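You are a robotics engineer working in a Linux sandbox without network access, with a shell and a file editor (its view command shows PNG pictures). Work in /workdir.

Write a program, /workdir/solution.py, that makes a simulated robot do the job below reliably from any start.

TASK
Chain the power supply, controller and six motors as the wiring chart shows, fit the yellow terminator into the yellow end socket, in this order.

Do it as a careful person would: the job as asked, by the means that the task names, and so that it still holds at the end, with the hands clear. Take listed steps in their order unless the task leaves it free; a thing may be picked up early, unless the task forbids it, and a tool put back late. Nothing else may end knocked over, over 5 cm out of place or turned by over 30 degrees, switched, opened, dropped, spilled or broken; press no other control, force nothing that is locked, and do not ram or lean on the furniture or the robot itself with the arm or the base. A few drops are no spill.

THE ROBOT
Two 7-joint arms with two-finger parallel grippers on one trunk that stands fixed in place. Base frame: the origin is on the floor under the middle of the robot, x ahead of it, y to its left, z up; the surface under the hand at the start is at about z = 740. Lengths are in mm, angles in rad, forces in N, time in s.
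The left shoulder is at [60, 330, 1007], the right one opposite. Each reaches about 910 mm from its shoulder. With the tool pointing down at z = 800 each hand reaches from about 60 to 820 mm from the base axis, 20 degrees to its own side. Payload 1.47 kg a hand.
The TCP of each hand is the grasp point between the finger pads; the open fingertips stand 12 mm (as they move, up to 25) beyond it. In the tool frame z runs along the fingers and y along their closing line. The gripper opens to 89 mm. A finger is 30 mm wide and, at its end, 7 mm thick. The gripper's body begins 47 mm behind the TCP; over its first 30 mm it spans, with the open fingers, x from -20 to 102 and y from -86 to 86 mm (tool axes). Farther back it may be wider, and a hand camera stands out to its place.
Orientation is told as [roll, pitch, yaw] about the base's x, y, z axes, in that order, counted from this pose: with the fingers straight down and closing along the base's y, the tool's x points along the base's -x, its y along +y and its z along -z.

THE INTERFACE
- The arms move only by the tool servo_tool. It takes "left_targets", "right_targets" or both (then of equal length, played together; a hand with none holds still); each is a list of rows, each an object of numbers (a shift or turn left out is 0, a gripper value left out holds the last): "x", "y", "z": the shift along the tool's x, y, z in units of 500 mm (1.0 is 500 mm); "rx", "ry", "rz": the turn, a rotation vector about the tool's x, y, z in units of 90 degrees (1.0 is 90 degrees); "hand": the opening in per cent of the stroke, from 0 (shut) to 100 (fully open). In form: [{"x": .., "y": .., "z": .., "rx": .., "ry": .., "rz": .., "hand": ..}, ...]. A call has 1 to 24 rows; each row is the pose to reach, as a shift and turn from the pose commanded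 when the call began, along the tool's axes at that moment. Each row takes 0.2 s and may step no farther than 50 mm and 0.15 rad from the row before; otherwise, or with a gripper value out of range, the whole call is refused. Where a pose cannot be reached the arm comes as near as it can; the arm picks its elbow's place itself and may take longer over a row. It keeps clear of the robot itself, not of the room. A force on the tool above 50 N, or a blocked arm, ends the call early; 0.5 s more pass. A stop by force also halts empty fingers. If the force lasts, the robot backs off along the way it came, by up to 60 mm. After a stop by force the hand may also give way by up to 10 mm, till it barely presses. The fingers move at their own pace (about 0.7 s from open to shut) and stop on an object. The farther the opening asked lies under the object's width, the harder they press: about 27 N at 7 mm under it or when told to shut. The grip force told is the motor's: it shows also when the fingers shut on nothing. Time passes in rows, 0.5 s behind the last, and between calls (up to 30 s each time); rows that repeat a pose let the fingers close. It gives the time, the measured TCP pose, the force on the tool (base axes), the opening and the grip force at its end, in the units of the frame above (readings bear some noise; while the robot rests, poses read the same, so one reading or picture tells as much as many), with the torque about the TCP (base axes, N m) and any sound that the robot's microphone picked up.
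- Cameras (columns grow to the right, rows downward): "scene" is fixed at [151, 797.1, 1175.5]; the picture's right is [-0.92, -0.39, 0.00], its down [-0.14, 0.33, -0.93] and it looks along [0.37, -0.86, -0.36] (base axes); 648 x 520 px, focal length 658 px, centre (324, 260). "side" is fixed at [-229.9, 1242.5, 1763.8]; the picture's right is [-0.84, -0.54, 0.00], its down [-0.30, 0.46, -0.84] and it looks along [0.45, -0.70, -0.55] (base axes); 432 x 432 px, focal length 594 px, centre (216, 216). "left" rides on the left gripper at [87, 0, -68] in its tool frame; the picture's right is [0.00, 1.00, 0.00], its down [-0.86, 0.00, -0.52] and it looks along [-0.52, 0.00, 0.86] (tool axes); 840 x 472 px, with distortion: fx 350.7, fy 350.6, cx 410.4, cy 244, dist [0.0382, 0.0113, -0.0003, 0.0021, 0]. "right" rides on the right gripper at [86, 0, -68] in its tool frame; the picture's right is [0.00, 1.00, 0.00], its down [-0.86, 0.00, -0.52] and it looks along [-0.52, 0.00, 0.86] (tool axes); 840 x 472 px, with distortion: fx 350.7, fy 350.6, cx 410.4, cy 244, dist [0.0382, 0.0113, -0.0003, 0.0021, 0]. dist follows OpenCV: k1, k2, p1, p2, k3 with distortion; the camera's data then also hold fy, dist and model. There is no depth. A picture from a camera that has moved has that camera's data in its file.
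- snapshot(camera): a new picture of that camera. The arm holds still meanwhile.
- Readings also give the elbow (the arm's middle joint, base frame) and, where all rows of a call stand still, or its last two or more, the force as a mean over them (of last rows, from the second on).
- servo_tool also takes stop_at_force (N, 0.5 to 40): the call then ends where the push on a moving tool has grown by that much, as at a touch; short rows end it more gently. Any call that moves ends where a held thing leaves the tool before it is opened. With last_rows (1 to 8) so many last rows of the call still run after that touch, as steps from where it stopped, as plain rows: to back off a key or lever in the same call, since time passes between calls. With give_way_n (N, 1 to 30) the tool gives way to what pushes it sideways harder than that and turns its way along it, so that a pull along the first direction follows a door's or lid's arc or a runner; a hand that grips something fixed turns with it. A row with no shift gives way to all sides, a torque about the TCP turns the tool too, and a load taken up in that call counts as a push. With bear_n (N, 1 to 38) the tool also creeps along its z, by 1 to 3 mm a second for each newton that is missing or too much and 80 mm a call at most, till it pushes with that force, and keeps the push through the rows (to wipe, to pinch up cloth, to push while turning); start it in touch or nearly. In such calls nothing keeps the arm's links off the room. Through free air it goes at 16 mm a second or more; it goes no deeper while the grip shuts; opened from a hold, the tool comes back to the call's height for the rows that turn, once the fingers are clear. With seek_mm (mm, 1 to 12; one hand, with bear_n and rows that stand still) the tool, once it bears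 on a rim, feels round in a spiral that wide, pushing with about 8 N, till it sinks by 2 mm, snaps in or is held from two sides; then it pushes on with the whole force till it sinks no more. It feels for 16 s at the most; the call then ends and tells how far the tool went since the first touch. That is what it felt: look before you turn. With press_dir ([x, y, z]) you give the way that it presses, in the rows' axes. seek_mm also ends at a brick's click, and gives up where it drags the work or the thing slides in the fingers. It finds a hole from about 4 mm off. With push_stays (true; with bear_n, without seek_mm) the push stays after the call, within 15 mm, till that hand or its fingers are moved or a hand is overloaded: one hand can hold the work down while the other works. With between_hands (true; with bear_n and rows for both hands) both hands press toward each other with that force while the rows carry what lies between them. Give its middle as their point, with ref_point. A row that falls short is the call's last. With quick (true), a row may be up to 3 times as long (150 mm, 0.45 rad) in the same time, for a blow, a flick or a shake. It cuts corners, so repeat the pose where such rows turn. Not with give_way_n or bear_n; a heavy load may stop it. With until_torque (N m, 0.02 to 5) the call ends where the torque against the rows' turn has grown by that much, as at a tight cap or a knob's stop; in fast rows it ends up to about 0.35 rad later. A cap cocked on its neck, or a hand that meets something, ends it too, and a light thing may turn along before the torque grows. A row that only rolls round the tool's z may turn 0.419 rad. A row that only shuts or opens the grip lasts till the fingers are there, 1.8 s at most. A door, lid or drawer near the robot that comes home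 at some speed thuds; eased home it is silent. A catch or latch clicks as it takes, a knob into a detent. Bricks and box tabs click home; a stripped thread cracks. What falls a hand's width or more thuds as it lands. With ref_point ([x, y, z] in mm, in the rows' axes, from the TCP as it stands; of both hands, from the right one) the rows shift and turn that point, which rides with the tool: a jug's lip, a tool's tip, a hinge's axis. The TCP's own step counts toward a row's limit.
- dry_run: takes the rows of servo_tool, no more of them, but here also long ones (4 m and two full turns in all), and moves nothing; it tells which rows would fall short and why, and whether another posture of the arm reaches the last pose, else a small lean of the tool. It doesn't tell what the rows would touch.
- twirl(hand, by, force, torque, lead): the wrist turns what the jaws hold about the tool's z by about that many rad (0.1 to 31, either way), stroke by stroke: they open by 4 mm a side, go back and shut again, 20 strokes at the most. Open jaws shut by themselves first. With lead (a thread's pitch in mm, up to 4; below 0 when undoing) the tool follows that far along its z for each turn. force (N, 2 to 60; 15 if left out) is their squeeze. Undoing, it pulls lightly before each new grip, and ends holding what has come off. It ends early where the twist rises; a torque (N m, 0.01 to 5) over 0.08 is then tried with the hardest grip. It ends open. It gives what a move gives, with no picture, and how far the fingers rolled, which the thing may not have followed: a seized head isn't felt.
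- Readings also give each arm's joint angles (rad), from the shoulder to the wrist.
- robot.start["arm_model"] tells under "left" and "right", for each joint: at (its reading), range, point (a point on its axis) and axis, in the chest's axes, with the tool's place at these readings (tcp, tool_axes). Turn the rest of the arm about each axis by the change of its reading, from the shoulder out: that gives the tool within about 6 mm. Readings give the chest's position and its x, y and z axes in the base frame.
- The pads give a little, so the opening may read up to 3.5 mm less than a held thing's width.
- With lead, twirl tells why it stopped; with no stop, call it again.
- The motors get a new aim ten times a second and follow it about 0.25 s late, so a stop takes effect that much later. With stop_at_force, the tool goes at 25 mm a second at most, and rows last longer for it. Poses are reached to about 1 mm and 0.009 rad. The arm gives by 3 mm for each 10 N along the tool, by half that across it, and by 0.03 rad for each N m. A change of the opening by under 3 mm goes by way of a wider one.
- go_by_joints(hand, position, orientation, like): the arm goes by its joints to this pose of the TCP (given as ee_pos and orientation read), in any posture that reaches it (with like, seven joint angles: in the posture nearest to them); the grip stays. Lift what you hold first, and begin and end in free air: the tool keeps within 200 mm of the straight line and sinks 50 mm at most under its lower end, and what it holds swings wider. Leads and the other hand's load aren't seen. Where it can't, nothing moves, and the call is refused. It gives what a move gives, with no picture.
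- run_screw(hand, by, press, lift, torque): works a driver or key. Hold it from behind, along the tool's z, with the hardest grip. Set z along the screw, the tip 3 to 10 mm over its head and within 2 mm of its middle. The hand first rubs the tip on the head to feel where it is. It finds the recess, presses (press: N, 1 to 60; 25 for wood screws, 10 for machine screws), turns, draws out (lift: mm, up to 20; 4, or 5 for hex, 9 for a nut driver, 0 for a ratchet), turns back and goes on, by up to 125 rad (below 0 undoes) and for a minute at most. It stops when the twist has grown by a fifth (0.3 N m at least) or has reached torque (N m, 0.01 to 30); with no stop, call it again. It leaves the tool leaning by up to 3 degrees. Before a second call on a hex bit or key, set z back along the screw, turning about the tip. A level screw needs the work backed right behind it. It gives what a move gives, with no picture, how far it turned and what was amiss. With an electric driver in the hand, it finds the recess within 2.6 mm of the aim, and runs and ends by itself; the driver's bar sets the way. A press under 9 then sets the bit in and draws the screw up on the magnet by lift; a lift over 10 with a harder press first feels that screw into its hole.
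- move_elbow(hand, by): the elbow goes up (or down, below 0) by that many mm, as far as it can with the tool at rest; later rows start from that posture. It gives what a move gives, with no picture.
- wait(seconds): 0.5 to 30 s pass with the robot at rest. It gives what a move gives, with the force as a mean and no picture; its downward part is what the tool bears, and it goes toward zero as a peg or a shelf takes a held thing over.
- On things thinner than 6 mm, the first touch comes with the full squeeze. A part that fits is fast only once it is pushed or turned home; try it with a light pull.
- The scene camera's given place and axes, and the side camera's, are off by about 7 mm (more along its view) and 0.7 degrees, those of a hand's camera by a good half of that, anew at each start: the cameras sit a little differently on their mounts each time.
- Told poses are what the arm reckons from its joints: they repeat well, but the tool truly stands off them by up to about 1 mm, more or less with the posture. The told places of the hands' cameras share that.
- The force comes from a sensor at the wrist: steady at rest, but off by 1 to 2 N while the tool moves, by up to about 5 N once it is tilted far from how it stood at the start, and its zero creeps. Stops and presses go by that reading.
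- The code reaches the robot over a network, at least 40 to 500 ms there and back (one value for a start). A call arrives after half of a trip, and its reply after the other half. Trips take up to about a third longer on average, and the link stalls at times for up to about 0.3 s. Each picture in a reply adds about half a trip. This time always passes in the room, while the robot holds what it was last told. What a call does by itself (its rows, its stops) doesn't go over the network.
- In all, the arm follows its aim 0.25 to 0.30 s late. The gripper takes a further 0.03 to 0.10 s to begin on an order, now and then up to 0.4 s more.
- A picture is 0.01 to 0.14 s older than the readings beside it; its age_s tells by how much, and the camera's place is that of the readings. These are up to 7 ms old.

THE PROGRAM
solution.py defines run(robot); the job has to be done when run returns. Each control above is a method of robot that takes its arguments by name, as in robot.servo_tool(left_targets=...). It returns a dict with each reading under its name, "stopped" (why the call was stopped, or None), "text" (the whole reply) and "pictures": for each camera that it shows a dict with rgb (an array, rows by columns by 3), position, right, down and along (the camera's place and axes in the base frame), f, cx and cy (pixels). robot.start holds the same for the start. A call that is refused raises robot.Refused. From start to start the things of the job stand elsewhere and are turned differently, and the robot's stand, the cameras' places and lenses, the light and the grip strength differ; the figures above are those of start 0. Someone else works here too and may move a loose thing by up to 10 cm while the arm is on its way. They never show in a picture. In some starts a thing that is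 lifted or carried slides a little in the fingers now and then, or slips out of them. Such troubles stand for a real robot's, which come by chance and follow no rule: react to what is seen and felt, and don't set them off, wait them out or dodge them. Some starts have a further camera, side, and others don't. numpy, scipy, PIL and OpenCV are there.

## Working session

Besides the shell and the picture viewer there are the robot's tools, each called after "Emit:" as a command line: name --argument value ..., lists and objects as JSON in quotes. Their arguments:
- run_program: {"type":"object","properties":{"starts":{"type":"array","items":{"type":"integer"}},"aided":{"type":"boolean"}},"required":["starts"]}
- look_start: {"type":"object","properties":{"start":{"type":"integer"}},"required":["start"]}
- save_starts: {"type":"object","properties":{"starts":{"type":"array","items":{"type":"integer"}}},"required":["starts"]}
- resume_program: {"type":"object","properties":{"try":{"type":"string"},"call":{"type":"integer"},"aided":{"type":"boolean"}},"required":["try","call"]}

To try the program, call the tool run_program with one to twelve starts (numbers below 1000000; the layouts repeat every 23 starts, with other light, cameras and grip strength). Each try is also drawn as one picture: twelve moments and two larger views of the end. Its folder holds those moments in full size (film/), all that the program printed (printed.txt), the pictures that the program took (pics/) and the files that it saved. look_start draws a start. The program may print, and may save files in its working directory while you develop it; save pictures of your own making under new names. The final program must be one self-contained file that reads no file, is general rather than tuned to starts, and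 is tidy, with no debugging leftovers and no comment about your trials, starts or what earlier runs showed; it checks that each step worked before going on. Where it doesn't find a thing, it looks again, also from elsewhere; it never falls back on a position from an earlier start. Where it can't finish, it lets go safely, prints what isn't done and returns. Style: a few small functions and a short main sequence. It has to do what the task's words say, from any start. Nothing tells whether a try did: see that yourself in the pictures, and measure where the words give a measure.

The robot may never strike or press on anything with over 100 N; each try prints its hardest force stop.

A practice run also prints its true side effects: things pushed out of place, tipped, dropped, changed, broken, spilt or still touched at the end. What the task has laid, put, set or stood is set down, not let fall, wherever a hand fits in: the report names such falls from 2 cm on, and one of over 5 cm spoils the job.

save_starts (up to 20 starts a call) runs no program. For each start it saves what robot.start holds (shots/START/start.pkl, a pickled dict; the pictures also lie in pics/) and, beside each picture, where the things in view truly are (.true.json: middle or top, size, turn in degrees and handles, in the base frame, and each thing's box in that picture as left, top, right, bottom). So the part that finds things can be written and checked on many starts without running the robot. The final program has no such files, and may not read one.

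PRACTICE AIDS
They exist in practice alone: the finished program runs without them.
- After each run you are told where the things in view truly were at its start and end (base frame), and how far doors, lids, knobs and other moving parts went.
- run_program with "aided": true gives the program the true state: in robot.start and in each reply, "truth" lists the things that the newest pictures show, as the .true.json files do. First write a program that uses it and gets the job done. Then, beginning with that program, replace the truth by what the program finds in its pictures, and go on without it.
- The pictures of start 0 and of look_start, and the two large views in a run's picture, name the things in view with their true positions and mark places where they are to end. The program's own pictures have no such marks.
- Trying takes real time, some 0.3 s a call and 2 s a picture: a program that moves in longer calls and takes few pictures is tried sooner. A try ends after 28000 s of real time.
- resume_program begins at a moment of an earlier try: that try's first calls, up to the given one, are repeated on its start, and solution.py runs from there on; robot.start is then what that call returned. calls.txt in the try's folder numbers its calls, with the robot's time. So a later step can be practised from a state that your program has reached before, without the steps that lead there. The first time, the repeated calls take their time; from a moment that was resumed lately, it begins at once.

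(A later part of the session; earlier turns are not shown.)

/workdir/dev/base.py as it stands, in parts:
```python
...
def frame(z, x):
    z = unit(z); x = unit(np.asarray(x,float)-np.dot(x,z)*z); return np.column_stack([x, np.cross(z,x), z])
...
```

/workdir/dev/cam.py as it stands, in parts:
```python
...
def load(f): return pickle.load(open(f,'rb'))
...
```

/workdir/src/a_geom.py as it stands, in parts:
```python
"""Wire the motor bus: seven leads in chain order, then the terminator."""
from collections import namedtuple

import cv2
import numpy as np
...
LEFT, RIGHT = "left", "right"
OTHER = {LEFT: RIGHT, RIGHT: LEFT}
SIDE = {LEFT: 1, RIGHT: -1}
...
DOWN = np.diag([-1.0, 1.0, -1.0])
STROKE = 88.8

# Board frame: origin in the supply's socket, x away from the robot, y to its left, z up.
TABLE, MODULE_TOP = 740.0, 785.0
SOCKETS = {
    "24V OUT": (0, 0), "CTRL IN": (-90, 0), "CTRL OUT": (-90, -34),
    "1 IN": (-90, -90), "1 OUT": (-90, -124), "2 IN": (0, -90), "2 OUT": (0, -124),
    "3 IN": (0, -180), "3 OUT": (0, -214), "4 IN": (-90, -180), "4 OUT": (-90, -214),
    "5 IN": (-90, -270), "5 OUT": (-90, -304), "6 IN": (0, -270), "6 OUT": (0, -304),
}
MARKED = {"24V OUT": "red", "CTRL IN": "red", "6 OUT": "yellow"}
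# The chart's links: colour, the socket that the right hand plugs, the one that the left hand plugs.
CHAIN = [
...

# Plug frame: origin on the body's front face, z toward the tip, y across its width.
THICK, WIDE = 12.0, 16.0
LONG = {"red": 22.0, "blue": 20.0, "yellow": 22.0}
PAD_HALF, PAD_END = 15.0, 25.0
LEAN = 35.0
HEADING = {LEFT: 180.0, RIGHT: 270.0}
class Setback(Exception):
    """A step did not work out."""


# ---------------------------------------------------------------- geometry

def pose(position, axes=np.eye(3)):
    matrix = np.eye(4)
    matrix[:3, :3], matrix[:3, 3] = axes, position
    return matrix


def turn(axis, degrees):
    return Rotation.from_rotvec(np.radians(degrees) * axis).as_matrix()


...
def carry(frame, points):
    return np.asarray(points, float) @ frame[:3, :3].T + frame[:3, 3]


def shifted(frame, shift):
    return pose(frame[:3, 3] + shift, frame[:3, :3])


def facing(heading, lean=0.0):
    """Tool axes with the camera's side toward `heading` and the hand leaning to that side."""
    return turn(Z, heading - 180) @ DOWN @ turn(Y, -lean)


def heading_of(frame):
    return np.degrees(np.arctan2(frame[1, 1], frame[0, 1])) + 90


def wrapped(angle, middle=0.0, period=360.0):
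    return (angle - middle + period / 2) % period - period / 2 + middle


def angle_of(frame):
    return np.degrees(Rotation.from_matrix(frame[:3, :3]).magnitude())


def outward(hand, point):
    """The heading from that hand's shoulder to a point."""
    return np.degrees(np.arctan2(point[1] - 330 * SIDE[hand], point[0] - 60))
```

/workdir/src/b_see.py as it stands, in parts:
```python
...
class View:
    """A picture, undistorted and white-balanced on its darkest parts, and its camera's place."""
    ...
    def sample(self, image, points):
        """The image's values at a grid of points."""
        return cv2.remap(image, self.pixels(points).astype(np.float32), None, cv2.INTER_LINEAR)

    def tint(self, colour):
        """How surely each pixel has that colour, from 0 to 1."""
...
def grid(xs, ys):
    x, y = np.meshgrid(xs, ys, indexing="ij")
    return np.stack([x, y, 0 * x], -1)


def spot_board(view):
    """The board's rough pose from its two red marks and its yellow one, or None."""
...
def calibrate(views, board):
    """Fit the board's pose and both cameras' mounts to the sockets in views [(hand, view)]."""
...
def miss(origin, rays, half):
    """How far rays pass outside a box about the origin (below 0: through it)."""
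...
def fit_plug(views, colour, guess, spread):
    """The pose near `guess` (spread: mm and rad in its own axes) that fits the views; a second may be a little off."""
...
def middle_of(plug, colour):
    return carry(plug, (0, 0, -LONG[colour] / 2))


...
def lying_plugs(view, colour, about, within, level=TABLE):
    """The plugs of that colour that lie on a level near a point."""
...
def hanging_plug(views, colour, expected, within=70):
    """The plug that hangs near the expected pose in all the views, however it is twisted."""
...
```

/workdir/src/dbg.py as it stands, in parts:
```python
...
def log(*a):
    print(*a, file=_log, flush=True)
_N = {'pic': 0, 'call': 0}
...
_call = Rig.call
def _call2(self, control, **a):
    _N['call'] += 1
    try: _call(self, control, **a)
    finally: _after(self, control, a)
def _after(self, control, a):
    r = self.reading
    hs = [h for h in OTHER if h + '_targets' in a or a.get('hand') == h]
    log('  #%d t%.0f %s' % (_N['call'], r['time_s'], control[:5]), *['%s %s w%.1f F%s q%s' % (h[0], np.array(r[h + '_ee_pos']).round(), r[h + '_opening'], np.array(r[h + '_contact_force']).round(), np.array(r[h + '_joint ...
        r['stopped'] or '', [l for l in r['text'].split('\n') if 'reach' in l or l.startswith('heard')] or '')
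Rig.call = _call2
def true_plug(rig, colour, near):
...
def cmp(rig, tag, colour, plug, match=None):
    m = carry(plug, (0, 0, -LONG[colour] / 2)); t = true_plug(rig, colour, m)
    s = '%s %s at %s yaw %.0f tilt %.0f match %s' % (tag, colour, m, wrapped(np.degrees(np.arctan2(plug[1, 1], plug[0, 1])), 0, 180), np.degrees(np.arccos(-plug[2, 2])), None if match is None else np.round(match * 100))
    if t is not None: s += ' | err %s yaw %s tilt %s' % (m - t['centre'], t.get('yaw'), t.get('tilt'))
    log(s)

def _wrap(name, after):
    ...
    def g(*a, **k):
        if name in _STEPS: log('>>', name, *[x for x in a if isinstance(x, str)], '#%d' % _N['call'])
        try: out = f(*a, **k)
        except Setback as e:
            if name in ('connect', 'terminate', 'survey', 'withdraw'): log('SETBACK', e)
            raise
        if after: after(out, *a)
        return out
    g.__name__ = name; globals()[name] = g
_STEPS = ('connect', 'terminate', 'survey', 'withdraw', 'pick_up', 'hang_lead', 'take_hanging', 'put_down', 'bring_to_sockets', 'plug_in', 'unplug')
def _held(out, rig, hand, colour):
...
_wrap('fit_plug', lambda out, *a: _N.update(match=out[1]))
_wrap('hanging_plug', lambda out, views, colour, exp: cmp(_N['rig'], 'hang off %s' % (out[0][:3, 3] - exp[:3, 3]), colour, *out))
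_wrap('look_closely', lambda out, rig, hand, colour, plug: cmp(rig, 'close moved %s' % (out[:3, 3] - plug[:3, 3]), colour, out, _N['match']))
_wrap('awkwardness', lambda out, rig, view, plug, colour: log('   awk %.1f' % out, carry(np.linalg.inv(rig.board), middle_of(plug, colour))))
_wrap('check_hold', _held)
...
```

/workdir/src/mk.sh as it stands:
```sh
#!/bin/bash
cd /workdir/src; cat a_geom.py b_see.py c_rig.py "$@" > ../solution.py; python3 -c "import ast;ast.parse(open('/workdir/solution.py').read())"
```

```bash
cd /workdir/src; cp d_job.py d_job_v1.py; python3 - <<'E'
s=open('a_geom.py').read()
i=s.index("# The chart's links"); j=s.index('# Plug frame')
s=s[:i]+'''# The chart's links: the lead's colour, the socket that the right hand plugs, the one that the left hand plugs
# after it, and where the left hand waits meanwhile (from the first socket).
Link = namedtuple("Link", "colour first second waiting")
CHAIN = [
    Link("red", "24V OUT", "CTRL IN", (-140, -10)), Link("blue", "1 IN", "CTRL OUT", (-85, 85)),
    Link("blue", "2 IN", "1 OUT", (-140, -44)), Link("blue", "2 OUT", "3 IN", (-135, -50)),
    Link("blue", "3 OUT", "4 IN", (-140, 24)), Link("blue", "5 IN", "4 OUT", (-85, 85)),
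    Link("blue", "6 IN", "5 OUT", (-140, -10)),
]

'''+s[j:]
s=s.replace('''STROKE = 88.8
''','''STROKE = 88.8
SHOULDER = {hand: np.array([60.0, 330.0 * side]) for hand, side in SIDE.items()}
WRIST = (0.0, 0.0, -247.0)
EASY_POSTURE = [0.0, -0.4, 0.0, 2.1, 0.0, 1.4, 0.0]
''')
s=s.replace('''    return np.degrees(np.arctan2(point[1] - 330 * SIDE[hand], point[0] - 60))''','''    return np.degrees(np.arctan2(*(point[:2] - SHOULDER[hand])[::-1]))''')
open('a_geom.py','w').write(s)
E
cat > c_rig.py <<'E'
# ---------------------------------------------------------------- moving

class Rig:
    """The robot, with what it holds and what it has learnt of the board."""

    def __init__(self, robot):
        self.robot, self.reading = robot, robot.start
        self.mount = {hand: np.eye(4) for hand in SIDE}
        self.board = None
        self.holds = {}
        self.plugged = set()
        self.sounds = ""
        self.awkward = []

    def call(self, control, **arguments):
        try:
            self.reading = getattr(self.robot, control)(**arguments)
        except self.robot.Refused as refusal:
            raise Setback(f"{control} was refused: {refusal}")
        self.sounds += " ".join(line for line in self.reading["text"].splitlines() if line.startswith("heard"))
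        lost = [hand for hand in self.holds if self.opening(hand) < THICK - 3]
        for hand in lost:
            del self.holds[hand]
        if lost:
            raise Setback(f"the plug slipped out of the {lost[0]} hand")

    def at(self, hand):
        axes = Rotation.from_euler("xyz", self.reading[hand + "_orientation"]).as_matrix() @ DOWN
        return pose(self.reading[hand + "_ee_pos"], axes)

    def over_board(self, hand):
        """The tool's position in the board frame."""
        return carry(np.linalg.inv(self.board), self.at(hand)[:3, 3])

    def opening(self, hand):
        return self.reading[hand + "_opening"]

    def look(self, hand):
        return View(self.robot.snapshot(camera=hand)["pictures"][hand], self.mount[hand])

    def on_board(self, x, y, z, heading=0.0, lean=0.0):
        return self.board @ pose((x, y, z), facing(heading, lean))

    def path(self, hand, goal):
        """The straight way to a pose as a function of 0..1; the wrist rolls the way that its joint allows."""
        start = self.at(hand)
        now = wrapped(heading_of(start), -40 * SIDE[hand])
        roll = wrapped(heading_of(goal), -40 * SIDE[hand]) - now
        rest = Rotation.from_matrix(start[:3, :3].T @ turn(Z, -roll) @ goal[:3, :3]).as_rotvec()
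        return lambda part: pose(start[:3, 3] + part * (goal[:3, 3] - start[:3, 3]),
                                 turn(Z, part * roll) @ start[:3, :3] @ Rotation.from_rotvec(part * rest).as_matrix())

    def play(self, poses, opening=None, **options):
        """Run one row for each of the poses {hand: [pose]}."""
        grip = {} if opening is None else {"hand": min(100.0, 100 * opening / STROKE)}
        for hand, way in poses.items():
            steps = [np.linalg.inv(self.at(hand)) @ goal for goal in way]
            rows = [(*step[:3, 3] / 500, *Rotation.from_matrix(step[:3, :3]).as_rotvec(degrees=True) / 90) for step in steps]
            options[hand + "_targets"] = [dict(zip(("x", "y", "z", "rx", "ry", "rz"), map(float, row)), **grip) for row in rows]
        self.call("servo_tool", **options)

    def move(self, goals, speed=1.0, **options):
        """Bring the hands to their goals {hand: pose} together, starting and ending softly."""
        paths = {hand: self.path(hand, goal) for hand, goal in goals.items()}
        tenths = [np.linalg.inv(path(0)) @ path(0.1) for path in paths.values()]
        rows = 2 + 16 / speed * max(max(np.linalg.norm(step[:3, 3]) / 48, angle_of(step) / 8.2) for step in tenths)
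        calls = int(np.ceil(rows / 24))
        eased = 0.5 - 0.5 * np.cos(np.linspace(0, np.pi, int(np.ceil(rows / calls)) + 1)[1:])
        for done in range(calls):
            self.play({hand: [path((done + part) / calls) for part in eased] for hand, path in paths.items()}, **options)
            stopped = self.reading["stopped"]
            misses = [np.linalg.inv(path((done + 1) / calls)) @ self.at(hand) for hand, path in paths.items()]
            for hand in goals:
                self.raise_elbow(hand)
            if stopped or any(np.linalg.norm(miss[:3, 3]) > 15 or angle_of(miss) > 8 for miss in misses):
                raise Setback(f"a move was cut short: {stopped or 'out of reach'}")

    def raise_elbow(self, hand):
        """Swing the elbow back on top when it has drifted sideways."""
        x, y = carry(self.at(hand), WRIST)[:2] - SHOULDER[hand]
        if abs((self.reading[hand + "_elbow"][:2] - SHOULDER[hand]) @ (-y, x)) > 70 * np.hypot(x, y):
            self.call("move_elbow", hand=hand, by=200)

    def swing_to(self, hand, goal):
        """Go by the joints to a pose in free air, ending in an easy posture."""
        self.call("go_by_joints", hand=hand, position=goal[:3, 3].tolist(), like=EASY_POSTURE,
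                  orientation=Rotation.from_matrix(goal[:3, :3] @ DOWN).as_euler("xyz").tolist())

    def grip(self, hand, opening):
        self.holds.pop(hand, None)
        self.play({hand: [self.at(hand)]}, opening)
        return self.opening(hand)


E
grep -h "^  #1 " ../runs/011_*/log.txt | cut -c1-200; python3 - <<'E'
import pickle,numpy as np
for n in range(23):
    s=pickle.load(open('/workdir/shots/%d/start.pkl'%n,'rb'))
    print(n,np.round(s['left_orientation'],1),s['left_joint angles'][6],np.round(s['right_orientation'],1),s['right_joint angles'][6],end=' | ')
E
```

```text
  #1 t1 servo l [ 456.   76. 1080.] w88.8 F[-0.  0.  0.] q[ 0.5 -0.   0.1  1.7  0.   1.4 -2.6] r [ 403. -324. 1080.] w88.8 F[ 0.  0. -1.] q[ 1.  -0.7 -0.7  2.1 -0.4  1.6 -2.7]  
  #1 t4 servo l [ 462.  -32. 1000.] w88.9 F[-0. -0.  0.] q[ 0.5  0.2  0.2  1.7 -0.1  1.3 -2.4] r [ 394. -361. 1072.] w88.9 F[-0. -0.  0.] q[-0.7 -0.6  0.5  2.2  0.2  1.5  1.2]  
  #1 t4 servo l [ 392.  554. 1095.] w88.8 F[-0.  0.  0.] q[-0.8 -0.3  0.2  1.9  0.   1.5  0.9] r [ 411. -212. 1060.] w88.8 F[0. 0. 0.] q[ 1.4 -0.6 -0.8  2.1 -0.4  1.5 -2.4]  
  #1 t2 servo l [ 413.  207. 1080.] w88.8 F[ 0. -0. -0.] q[ 1.5 -0.6 -0.8  2.  -0.4  1.5 -2.4] r [ 486. -113. 1080.] w88.8 F[ 0. -0. -0.] q[ 0.4 -0.   0.1  1.7  0.   1.4 -2.7]  
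0 [0. 0. 0.] -2.573 [-0.  0.  0.] -2.683 | 1 [0. 0. 0.] -2.522 [-0.  0.  0.] 2.765 | 2 [ 0. -0.  0.] -2.686 [0. 0. 0.] -2.431 | 3 [0. 0. 0.] -2.697 [ 0.  0. -0.] -2.428 | 4 [ 0. -0. -0.] -2.421 [ 0. -0.  0.] -2.435 | 5 [-0.  0.  0.] -2.47 [ 0. -0.  0.] -2.656 | 6 [0. 0. 0.] -2.564 [ 0. -0. -0.] -2.393 | 7 [0. 0. 0.] -2.464 [ 0. -0.  0.] -2.433 | 8 [ 0. -0.  0.] -2.602 [ 0. -0.  0.] -2.412 | 9 [0. 0. 0.] -2.627 [0. 0. 0.] -2.768 | 10 [0. 0. 0.] -2.616 [ 0. -0.  0.] -2.433 | 11 [0. 0. 0.] -2.454 [0. 0. 0.] -2.625 | 12 [0. 0. 0.] -2.691 [0. 0. 0.] -2.433 | 13 [0. 0. 0.] -2.71 [0. 0. 0.] -2.419 | 14 [0. 0. 0.] -2.628 [ 0. -0. -0.] -2.428 | 15 [0. 0. 0.] -2.368 [0. 0. 0.] 2.601 | 16 [0. 0. 0.] -2.648 [ 0. -0. -0.] -2.417 | 17 [0. 0. 0.] 2.466 [-0. -0.  0.] -2.419 | 18 [0. 0. 0.] -2.621 [ 0. -0.  0.] -2.416 | 19 [0. 0. 0.] -2.372 [0. 0. 0.] -2.67 | 20 [0. 0. 0.] -2.485 [ 0.  0. -0.] -2.304 | 21 [0. 0. 0.] -2.677 [0. 0. 0.] -2.44 | 22 [0. 0. 0.] -2.641 [ 0.  0. -0.] -2.803 | 
```

```bash
cd /workdir/src; python3 - <<'E'
s=open('c_rig.py').read()
s=s.replace('''        start = self.at(hand)
        now = wrapped(heading_of(start), -40 * SIDE[hand])
''','''        start, (*_, twist, bend, wrist) = self.at(hand), self.reading[hand + "_joint angles"]
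        now = wrapped(heading_of(start), outward(hand, start[:3, 3]) + SIDE[hand] * np.degrees(wrist + twist * np.cos(bend)))
''')
open('c_rig.py','w').write(s)
E
cat > d_job.py <<'E'
# ---------------------------------------------------------------- places and grips

def aside(hand):
    return pose((400, 400 * SIDE[hand], 1080), facing(0))


def site(rig):
    """The board point over the free table in front of the board where plugs change hands."""
    return np.array([-180, carry(np.linalg.inv(rig.board), (rig.board[0, 3] - 180, 25, 0))[1], 0])


def good_hold(hand):
    """A plug's pose in the tool: the right hand takes it across its width, the left across its thickness."""
    tilt = turn(Y, LEAN)
    return pose((PAD_HALF, 0, PAD_END) + tilt @ (-10, 0, 3.5), tilt @ turn(Z, 90 if hand == LEFT else 0))


def holds_well(rig, hand):
    if hand not in rig.holds:
        return False
    off = np.linalg.inv(good_hold(hand)) @ rig.holds[hand]
    return angle_of(off) < 12 and -2.5 < off[2, 3] < 7


def upright(rig, hand, x, y, z):
    """A plug pointing down at that board point, turned as the sockets are and as that hand holds it."""
    return rig.on_board(x, y, z, HEADING[hand], LEAN) @ pose((0, 0, 0), good_hold(hand)[:3, :3])


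def bringing(rig, hand, x, y, z):
    """The tool's pose that has the held plug upright at that board point."""
    return upright(rig, hand, x, y, z) @ np.linalg.inv(rig.holds[hand])


def behind(rig, hand):
    """The level direction in which that hand leans."""
    return rig.board[:3, :3] @ turn(Z, HEADING[hand]) @ X


def top_grasp(hand, plug, colour):
    """The tool round a lying plug, with its fingertips clear of cables; near the shoulder it leans outward."""
    middle = middle_of(plug, colour)
    lean = np.clip((290 - np.linalg.norm(middle[:2] - SHOULDER[hand])) / 4, 0, 25)
    axes = facing(wrapped(heading_of(plug), outward(hand, middle), 180), lean)
    return pose(middle, axes) @ pose((0, 0, 0.5 - PAD_END - lean / 8))


def awkwardness(rig, hand, view, plug, colour):
    """How much is in the way of the fingers and the hand at a lying plug."""
    middle = middle_of(plug, colour)
    x, y, _ = carry(np.linalg.inv(rig.board), middle)
    if x > 190 or x > 90 and abs(y + 152) < 215:
        return np.inf
    beside = grid(np.arange(-17.0, 18), np.r_[-23:-11, 12:24])[..., ::-1] - LONG[colour] / 2 * Z
    clutter = sum(view.sample(view.tint(other), carry(plug, beside)).mean() for other in LONG)
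    to_modules = np.hypot(max(abs(x + 31) - 83, 0), max(abs(y + 152) - 169, 0))
    to_loops = min((np.hypot(max(abs(x + 45 - sx) - 90, 0), y - sy) for sx, sy in map(SOCKETS.get, rig.plugged)), default=200)
    to_shoulder = np.linalg.norm(middle[:2] - SHOULDER[hand])
    failures = sum(np.linalg.norm(middle - spot) < 15 for spot in rig.awkward)
    return (10 * clutter + max(35 - to_modules, 0) / 5 + max(110 - to_loops, 0) / 20 + max(x + 60, 0) / 150
            + max(250 - to_shoulder, to_shoulder - 680, 0) / 40 + 2 * failures)


def hanging_pose(rig, hand):
    """The tool's pose at which the other plug of the held lead should hang at the site."""
    (x, y, z), tip = site(rig), rig.holds[hand][:3, 2]
    if tip[2] < 0.55:
        return rig.on_board(x, y + 60 * SIDE[hand], z + 221, 90 * SIDE[hand] * np.sign(tip[0]))
    if hand == LEFT:
        return bringing(rig, LEFT, x, y + 45, z + 125)
    return rig.on_board(x, y - 50, z + 180, HEADING[RIGHT])


# ---------------------------------------------------------------- the steps

def park(rig, hand):
    """Take an empty hand out from between things and off to its side."""
    here = rig.at(hand)
    if np.linalg.norm(here[:3, 3] - aside(hand)[:3, 3]) < 10:
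        return
    if here[2, 3] < 950:
        backed = here @ pose(-55 * Z)
        apart = np.linalg.norm(rig.at(OTHER[hand])[:3, 3] - here[:3, 3])
        aslant = shifted(backed, 50 * Z + 60 * SIDE[hand] * Y * (apart < 300))
        risen = pose((backed[0, 3], backed[1, 3] + 130 * SIDE[hand], 1000), facing(heading_of(here)))
        for goal, speed in ((backed, 0.5), (aslant, 1), (risen, 1)):
            with suppress(OutOfReach):
                rig.move({hand: goal}, speed)
    try:
        rig.swing_to(hand, aside(hand))
    except OutOfReach:
        rig.move({hand: aside(hand)})


def survey(rig):
    """Find the board, then learn its exact place and the cameras' mounts from several views."""
    rig.move({hand: shifted(rig.at(hand), (1080 - rig.at(hand)[2, 3]) * Z) for hand in SIDE})
    rig.move({hand: aside(hand) for hand in SIDE})
    for x, y in ((520, 0), (620, 0), (400, 0), (500, 200), (500, -150)):
        rig.move({LEFT: pose((x, y, 1100), facing(0, -15))})
        rig.board = spot_board(rig.look(LEFT))
        if rig.board is not None:
            break
    else:
        raise Setback("the board was not found")
    views = []
    for hand, stops in ((LEFT, ((-60, -40, 0), (-90, -200, 270), (-90, -150, 200))),
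                        (RIGHT, ((-45, -200, 90), (-45, -260, 0), (-45, -110, 270)))):
        for x, y, heading in stops:
            rig.move({hand: rig.on_board(x, y, 125, heading)})
            views.append((hand, rig.look(hand)))
        rig.move({hand: aside(hand)})
    rig.board, rig.mount = calibrate(views, rig.board)


def choose_plug(rig, colour):
    """Look over the table until a handy plug of that colour shows; gives the hand for it and the plug."""
    stops = [(RIGHT, -90, -474), (LEFT, -90, 170), (RIGHT, -170, -152), (RIGHT, 60, -474), (LEFT, 60, 170),
             (RIGHT, -60, -620), (LEFT, -60, 320), (RIGHT, 40, -152)]
    choices = [(np.inf, None, None)]
    for hand, x, y in stops[colour == "red":]:
        if hand == LEFT and colour == "yellow":
            continue
        rig.move({hand: rig.on_board(x, y, 290, 0, -15), OTHER[hand]: aside(OTHER[hand])}, opening=STROKE)
        view = rig.look(hand)
        plugs = lying_plugs(view, colour, carry(rig.board, (x + 20, y, 0)), 170)
        choices += [(awkwardness(rig, hand, view, plug, colour), hand, plug) for plug in plugs]
        if any(choice[0] < 1.5 for choice in choices):
            break
    _, hand, plug = min(choices, key=lambda choice: choice[0])
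    if plug is None:
        raise Setback(f"no {colour} plug was found")
    return hand, plug


def look_closely(rig, hand, colour, plug):
    """Measure a lying plug again from just above it."""
    rig.move({hand: top_grasp(hand, plug, colour) @ pose((-20, 0, -65))}, opening=50)
    found = lying_plugs(rig.look(hand), colour, middle_of(plug, colour), 25)
    if not found:
        raise Setback(f"the {colour} plug is no longer where it lay")
    return min(found, key=lambda other: np.linalg.norm(middle_of(other, colour) - middle_of(plug, colour)))


def close_on(rig, hand, plug, widths):
    """Shut the fingers on a plug and note how it sits between them."""
    hold = np.linalg.inv(rig.at(hand)) @ plug
    width = rig.grip(hand, 0)
    if min(abs(width - wanted) for wanted in widths) > 1.8:
        rig.grip(hand, 30)
        raise Setback(f"the {hand} fingers shut to {width} mm, which is not a plug")
    across = np.abs(hold[1, :2]).argmax()
    squared = Rotation.align_vectors([Y * np.sign(hold[1, across])], [hold[:3, across]])[0].as_matrix()
    rig.holds[hand] = pose(hold[:3, 3] * (1, 0, 1), squared @ hold[:3, :3])


def pick_up(rig, colour):
    """Take a lying plug from above."""
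    hand, plug = choose_plug(rig, colour)
    rig.awkward.append(middle_of(plug, colour))
    rig.move({hand: shifted(top_grasp(hand, plug, colour), 200 * Z), OTHER[hand]: aside(OTHER[hand])})
    plug = look_closely(rig, hand, colour, plug)
    rig.move({hand: shifted(top_grasp(hand, plug, colour), 18 * Z)}, opening=28)
    rig.move({hand: top_grasp(hand, plug, colour)}, stop_at_force=8)
    close_on(rig, hand, plug, (WIDE, THICK))


def hang_lead(rig, hand):
    """Carry a lead by the held plug to where its other plug hangs over the table at the site."""
    goal, here = hanging_pose(rig, hand), rig.at(hand)
    x, y, _ = rig.over_board(hand)
    high = goal[2, 3] + 130 * (x > -150 and abs(y + 152) < 180)
    rig.move({hand: shifted(here, (high - here[2, 3]) * Z)}, speed=0.5)
    if np.linalg.norm(here[:2, 3] - goal[:2, 3]) > 120:
        rig.move({hand: pose((goal[0, 3], here[1, 3], high), goal[:3, :3])})
    rig.move({hand: goal}, speed=0.7)


def check_hold(rig, hand, colour):
    """See how the plug sits in the fingers now."""
    spread = (0.3, 2, 4, 0.04, 0.01, 0.01) if hand == LEFT else (2, 0.3, 4, 0.01, 0.06, 0.01)
    fit = fit_plug([rig.look(hand)], colour, rig.at(hand) @ rig.holds[hand], spread)
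    if fit.match > 0.6:
        rig.holds[hand] = np.linalg.inv(rig.at(hand)) @ fit.plug


def find_hanging(rig, hand, colour):
    """Come near the plug that hangs from the other hand; that hand turns the lead until the plug is handy."""
    wanted, holder = upright(rig, hand, *site(rig)), OTHER[hand]
    watch = shifted(wanted @ np.linalg.inv(good_hold(hand)), 60 * behind(rig, hand) + 55 * Z)
    way_in = [rig.on_board(*(site(rig) + (0, 170 * SIDE[hand], 190)), HEADING[hand])]
    way_in += [shifted(watch, 55 * Y)] * (hand == LEFT)
    for _ in range(3):
        rig.move({hand: way_in[0]}, opening=60)
        from_above = rig.look(holder)
        for goal in way_in[1:] + [watch]:
            rig.move({hand: goal})
        plug, match, _ = hanging_plug([rig.look(hand), from_above], colour, wanted)
        if match < 0.6:
            raise Setback("the hanging plug was not seen")
        twist = wrapped(heading_of(wanted) - heading_of(plug), 0, 180)
        if abs(twist) < 15 and np.linalg.norm(plug[:3, 3] - wanted[:3, 3]) < 30:
            return plug if plug[:3, 1] @ wanted[:3, 1] > 0 else plug @ pose((0, 0, 0), turn(Z, 180))
        for goal in way_in[::-1]:
            rig.move({hand: goal})
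        turned = [pose(wanted[:3, 3], turn(Z, by)) @ shifted(rig.at(holder), -plug[:3, 3])
                  for by in (twist, twist - 180 * np.sign(twist))]
        crowds = (turned[0][:3, 3] - wanted[:3, 3]) @ behind(rig, hand) > 20
        rig.move({holder: turned[int(crowds)]}, speed=0.7)
    raise Setback("the hanging plug keeps turning away")


def take_hanging(rig, hand, colour):
    """Take the plug that hangs from the other hand, leaning so that its tip stands out of the fingers."""
    plug = find_hanging(rig, hand, colour)
    grasp = plug @ np.linalg.inv(good_hold(hand))
    rig.move({hand: shifted(grasp, 30 * behind(rig, hand))}, opening=36)
    rig.move({hand: grasp}, speed=0.5)
    close_on(rig, hand, plug, (THICK if hand == LEFT else WIDE,))
    check_hold(rig, hand, colour)


def put_down(rig, hand):
    """Lay this hand's plug on the table while the other hand keeps the lead."""
    (x, y, z), keeper = site(rig), OTHER[hand]
    heading = 90 * round((heading_of(rig.at(hand)) - heading_of(rig.board) + 180) / 90)
    lean = 20 * SIDE[hand] * np.sin(np.radians(heading))
    height = max(z, rig.over_board(keeper)[2] - 35)
    low = rig.on_board(x, y + 105 * SIDE[hand] - 20, TABLE - MODULE_TOP + 37, heading, lean)
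    rig.move({hand: shifted(low, (max(height, 120) + 8) * Z), keeper: bringing(rig, keeper, x, y - 25 * SIDE[hand], height)})
    rig.move({hand: shifted(low, 14 * Z), keeper: bringing(rig, keeper, x, y - 25 * SIDE[hand] - 20 * (hand == RIGHT), z)})
    rig.play({hand: [low]}, stop_at_force=5)
    rig.grip(hand, 36)
    rig.move({hand: shifted(low, 40 * Z)})
    rig.move({hand: rig.on_board(x, y + 190 * SIDE[hand], 200, heading)})


def take_both_ends(rig, colour):
    """Pass a lead from hand to hand until each holds one of its plugs ready for a socket."""
    for _ in range(8):
        awry = [hand for hand in rig.holds if not holds_well(rig, hand)]
        if not rig.holds:
            pick_up(rig, colour)
        elif len(rig.holds) == 1:
            holder, = rig.holds
            hang_lead(rig, holder)
            take_hanging(rig, OTHER[holder], colour)
        elif awry:
            put_down(rig, awry[0])
        else:
            return
    raise Setback("the plugs do not sit well in the fingers")


def bring_to_sockets(rig, link):
    """Carry the lead until the right hand's plug is over its socket; the left hand keeps near with the other."""
    (x, y), spot = SOCKETS[link.first], site(rig)
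    left, right = rig.over_board(LEFT), rig.over_board(RIGHT)
    stops = [(x, y - 50, 140), (x, y - 15, 35)]
    if left[0] < -150 and abs(left[2] - right[2]) > 60:
        ahead = (75, -35, 70) if left[2] > right[2] else (110, -45, 170)
        rig.move({RIGHT: bringing(rig, RIGHT, *(spot + ahead)), LEFT: bringing(rig, LEFT, *(spot + (0, 10, 70)))})
        stops.insert(0, spot + (100, -30, 160))
    for stop in stops:
        rig.move({RIGHT: bringing(rig, RIGHT, *stop), LEFT: rig.on_board(*(np.array(stop) + (*link.waiting, 20)), 180, 5)})


def plug_in(rig, hand, colour, socket):
    """Feel the held plug into a socket until it snaps home, then let go."""
    x, y = SOCKETS[socket]
    back = turn(Z, HEADING[hand])[:2, 0]
    for depth in (0, 4, -4):
        check_hold(rig, hand, colour)
        rig.move({hand: bringing(rig, hand, *((x, y) + depth * back), 13)}, speed=0.5)
        rig.sounds = ""
        rig.play({hand: 4 * [rig.at(hand)]}, bear_n=18, seek_mm=5, press_dir=(-rig.at(hand)[2, :3]).tolist())
        if "snap" in rig.sounds:
            break
        rig.move({hand: shifted(rig.at(hand), 25 * Z)}, speed=0.5)
    else:
        raise Setback(f"the plug did not snap into {socket}")
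    rig.plugged.add(socket)
    rig.grip(hand, rig.opening(hand) + (7 if hand == LEFT else 10))
    park(rig, hand)


def unplug(rig, socket):
    """Take a seated plug out again with the right hand."""
    plug = upright(rig, RIGHT, *SOCKETS[socket], -1)
    grasp = plug @ np.linalg.inv(good_hold(RIGHT))
    rig.move({RIGHT: grasp @ pose(-170 * Z)}, opening=28)
    rig.move({RIGHT: grasp @ pose(-40 * Z)})
    rig.move({RIGHT: grasp}, stop_at_force=8)
    close_on(rig, RIGHT, plug, (WIDE,))
    rig.plugged.discard(socket)
    rig.move({RIGHT: shifted(rig.at(RIGHT), 30 * Z)}, speed=0.2)


def connect(rig, link):
    """Join two sockets by a lead."""
    if link.second in rig.plugged:
        return
    if link.first in rig.plugged and LEFT not in rig.holds:
        unplug(rig, link.first)
    if link.first not in rig.plugged:
        take_both_ends(rig, link.colour)
        bring_to_sockets(rig, link)
        plug_in(rig, RIGHT, link.colour, link.first)
    x, y = SOCKETS[link.second]
    rig.move({LEFT: bringing(rig, LEFT, x - 20, y, 35)})
    plug_in(rig, LEFT, link.colour, link.second)


def take_terminator(rig):
    """Lay the terminator beside the board, then take it from behind with a leaning hand."""
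    ready = rig.board @ pose((-50, -400, TABLE - MODULE_TOP + THICK / 2), turn(Z, -90) @ turn(Y, -90))
    if RIGHT not in rig.holds:
        pick_up(rig, "yellow")
    place = ready @ np.linalg.inv(rig.holds[RIGHT])
    rig.move({RIGHT: shifted(rig.at(RIGHT), 40 * Z)}, speed=0.5)
    rig.move({RIGHT: shifted(place, 25 * Z)})
    rig.move({RIGHT: shifted(place, 0.5 * Z)}, speed=0.5)
    rig.grip(RIGHT, 40)
    rig.move({RIGHT: shifted(rig.at(RIGHT), 60 * Z)})
    plug = look_closely(rig, RIGHT, "yellow", ready)
    if plug[:3, 2] @ ready[:3, 2] < 0.9:
        raise Setback("the terminator lies the wrong way round")
    corner = pose(-np.array((-PAD_HALF, 0, PAD_END)) - turn(Y, 26) @ (4.5, 0, 15.5))
    grasp = pose(plug[:3, 3], facing(heading_of(plug) + 180, -64)) @ corner
    rig.move({RIGHT: shifted(grasp, 70 * Z)}, opening=30)
    rig.move({RIGHT: shifted(grasp, 15 * Z)})
    rig.move({RIGHT: grasp}, speed=0.3)
    close_on(rig, RIGHT, plug, (WIDE,))
    rig.move({RIGHT: shifted(rig.at(RIGHT), 40 * Z)}, speed=0.5)


def terminate(rig, socket):
    """Fit the terminator."""
    if socket in rig.plugged:
        return
    if RIGHT not in rig.holds or rig.holds[RIGHT][2, 2] < 0.55:
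        take_terminator(rig)
    x, y = SOCKETS[socket]
    rig.move({RIGHT: rig.on_board(x - 50, y - 160, 40, heading_of(rig.at(RIGHT)))})
    rig.move({RIGHT: bringing(rig, RIGHT, x - 20, y - 130, 20)})
    rig.move({RIGHT: bringing(rig, RIGHT, x, y - 15, 25)})
    plug_in(rig, RIGHT, "yellow", socket)


def withdraw(rig):
    """Take the empty hands out of the way."""
    for hand in sorted(SIDE, key=lambda hand: rig.at(hand)[2, 3]):
        if hand not in rig.holds:
            rig.grip(hand, max(rig.opening(hand), 22))
            park(rig, hand)


def attempt(rig, step, *arguments):
    """Do a step, starting over from wherever a setback leaves things; says whether it was done."""
    for tried in range(6):
        try:
            if tried:
                withdraw(rig)
            step(rig, *arguments)
            return True
        except Setback as setback:
            print(f"Setback in {step.__name__}: {setback}")
    return False


def run(robot):
    rig = Rig(robot)
    steps = [(survey,)] + [(connect, link) for link in CHAIN] + [(terminate, "6 OUT")]
    if not all(attempt(rig, *step) for step in steps):
        print("Not done; still empty:", ", ".join(name for name in SOCKETS if name not in rig.plugged))
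    attempt(rig, withdraw)
E
python3 - <<'E'
import re
s=open('a_geom.py').read()
s=s.replace('from collections import namedtuple\n','from collections import namedtuple\nfrom contextlib import suppress\n')
s=s.replace('''    """A step did not work out."""
''','''    """A step did not work out."""


class OutOfReach(Setback):
    """An arm could not go where it was asked to."""
''')
open('a_geom.py','w').write(s)
s=open('c_rig.py').read()
s=s.replace('raise Setback(f"{control} was refused','raise OutOfReach(f"{control} was refused')
s=s.replace('''            if stopped or any(np.linalg.norm(miss[:3, 3]) > 15 or angle_of(miss) > 8 for miss in misses):
                raise Setback(f"a move was cut short: {stopped or 'out of reach'}")
''','''            if stopped:
                raise Setback(f"a move was cut short: {stopped}")
            if any(np.linalg.norm(miss[:3, 3]) > 15 or angle_of(miss) > 8 for miss in misses):
                raise OutOfReach("a move fell short")
''')
open('c_rig.py','w').write(s)
s=open('dbg.py').read()
s=s.replace("np.round(match * 100))","round(match * 100))").replace("colour, *out))","colour, *out[:2]))")
s=s.replace("lambda out, rig, view, plug, colour: log('   awk","lambda out, rig, hand, view, plug, colour: log('   awk")
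s=s.replace("*[x for x in a if isinstance(x, str)]","*[x if isinstance(x, str) else x.first for x in a if isinstance(x, (str, Link))]")
s=s.replace("'plug_in', 'unplug')","'plug_in', 'unplug', 'take_terminator')")
s=s.replace("""[l for l in r['text'].split('\\n') if 'reach' in l or l.startswith('heard')] or '')""","""[l[l.find('(row'):] if 'reach' in l else l for l in r['text'].split('\\n') if 'reach' in l or l.startswith('heard')] or '')""")
s=s.replace("""    try: _call(self, control, **a)
""","""    try: _call(self, control, **a)
    except OutOfReach as e: log('REFUSED', e); _N['call'] -= 1; raise
""")
s=s.replace("""'%s %s w%.1f F%s q%s' % (h[0], np.array(r[h + '_ee_pos']).round(), r[h + '_opening'], np.array(r[h + '_contact_force']).round(), np.array(r[h + '_joint angles'])) for h in hs]""","""'%s (%s) w%.1f F%.0f q %s' % (h[0], ','.join('%.0f' % v for v in r[h + '_ee_pos']), r[h + '_opening'], np.linalg.norm(r[h + '_contact_force']), ' '.join('%.1f' % v for v in r[h + '_joint angles'])) for h in hs]""")
s=s.replace("r['stopped'] or ''","(r['stopped'] or '')[:70]")
open('dbg.py','w').write(s)
E
./mk.sh d_job.py dbg.py; python3 -c "
import sys; sys.path.insert(0,'/workdir'); import os; os.chdir('/tmp'); import solution"
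```

```text
(no output)
```

```bash
cd /workdir/src; python3 - <<'E'
s=open('d_job.py').read()
i=s.index('    lean = 20 * SIDE[hand] * np.sin'); j=s.index('def take_both_ends')
s=s[:i]+'''    lean = 22 * SIDE[hand] * np.sin(np.radians(heading))
    height = max(z, rig.over_board(keeper)[2] - 35)
    low = rig.on_board(x, y - 18 + 108 * SIDE[hand], TABLE - MODULE_TOP + 37, heading, lean)
    kept = bringing(rig, keeper, x, y - 18 - 27 * SIDE[hand], z)
    rig.move({hand: shifted(low, max(height, 130) * Z), keeper: shifted(kept, (height - z) * Z)})
    rig.move({hand: shifted(low, 14 * Z), keeper: kept})
    rig.play({hand: [low]}, stop_at_force=5)
    rig.grip(hand, 36)
    rig.move({hand: shifted(low, 40 * Z)})
    rig.move({hand: rig.on_board(x, y + 170 * SIDE[hand], 200, heading)})


'''+s[j:]
open('d_job.py','w').write(s)
E
./mk.sh d_job.py dbg.py
```

```text
(no output)
```

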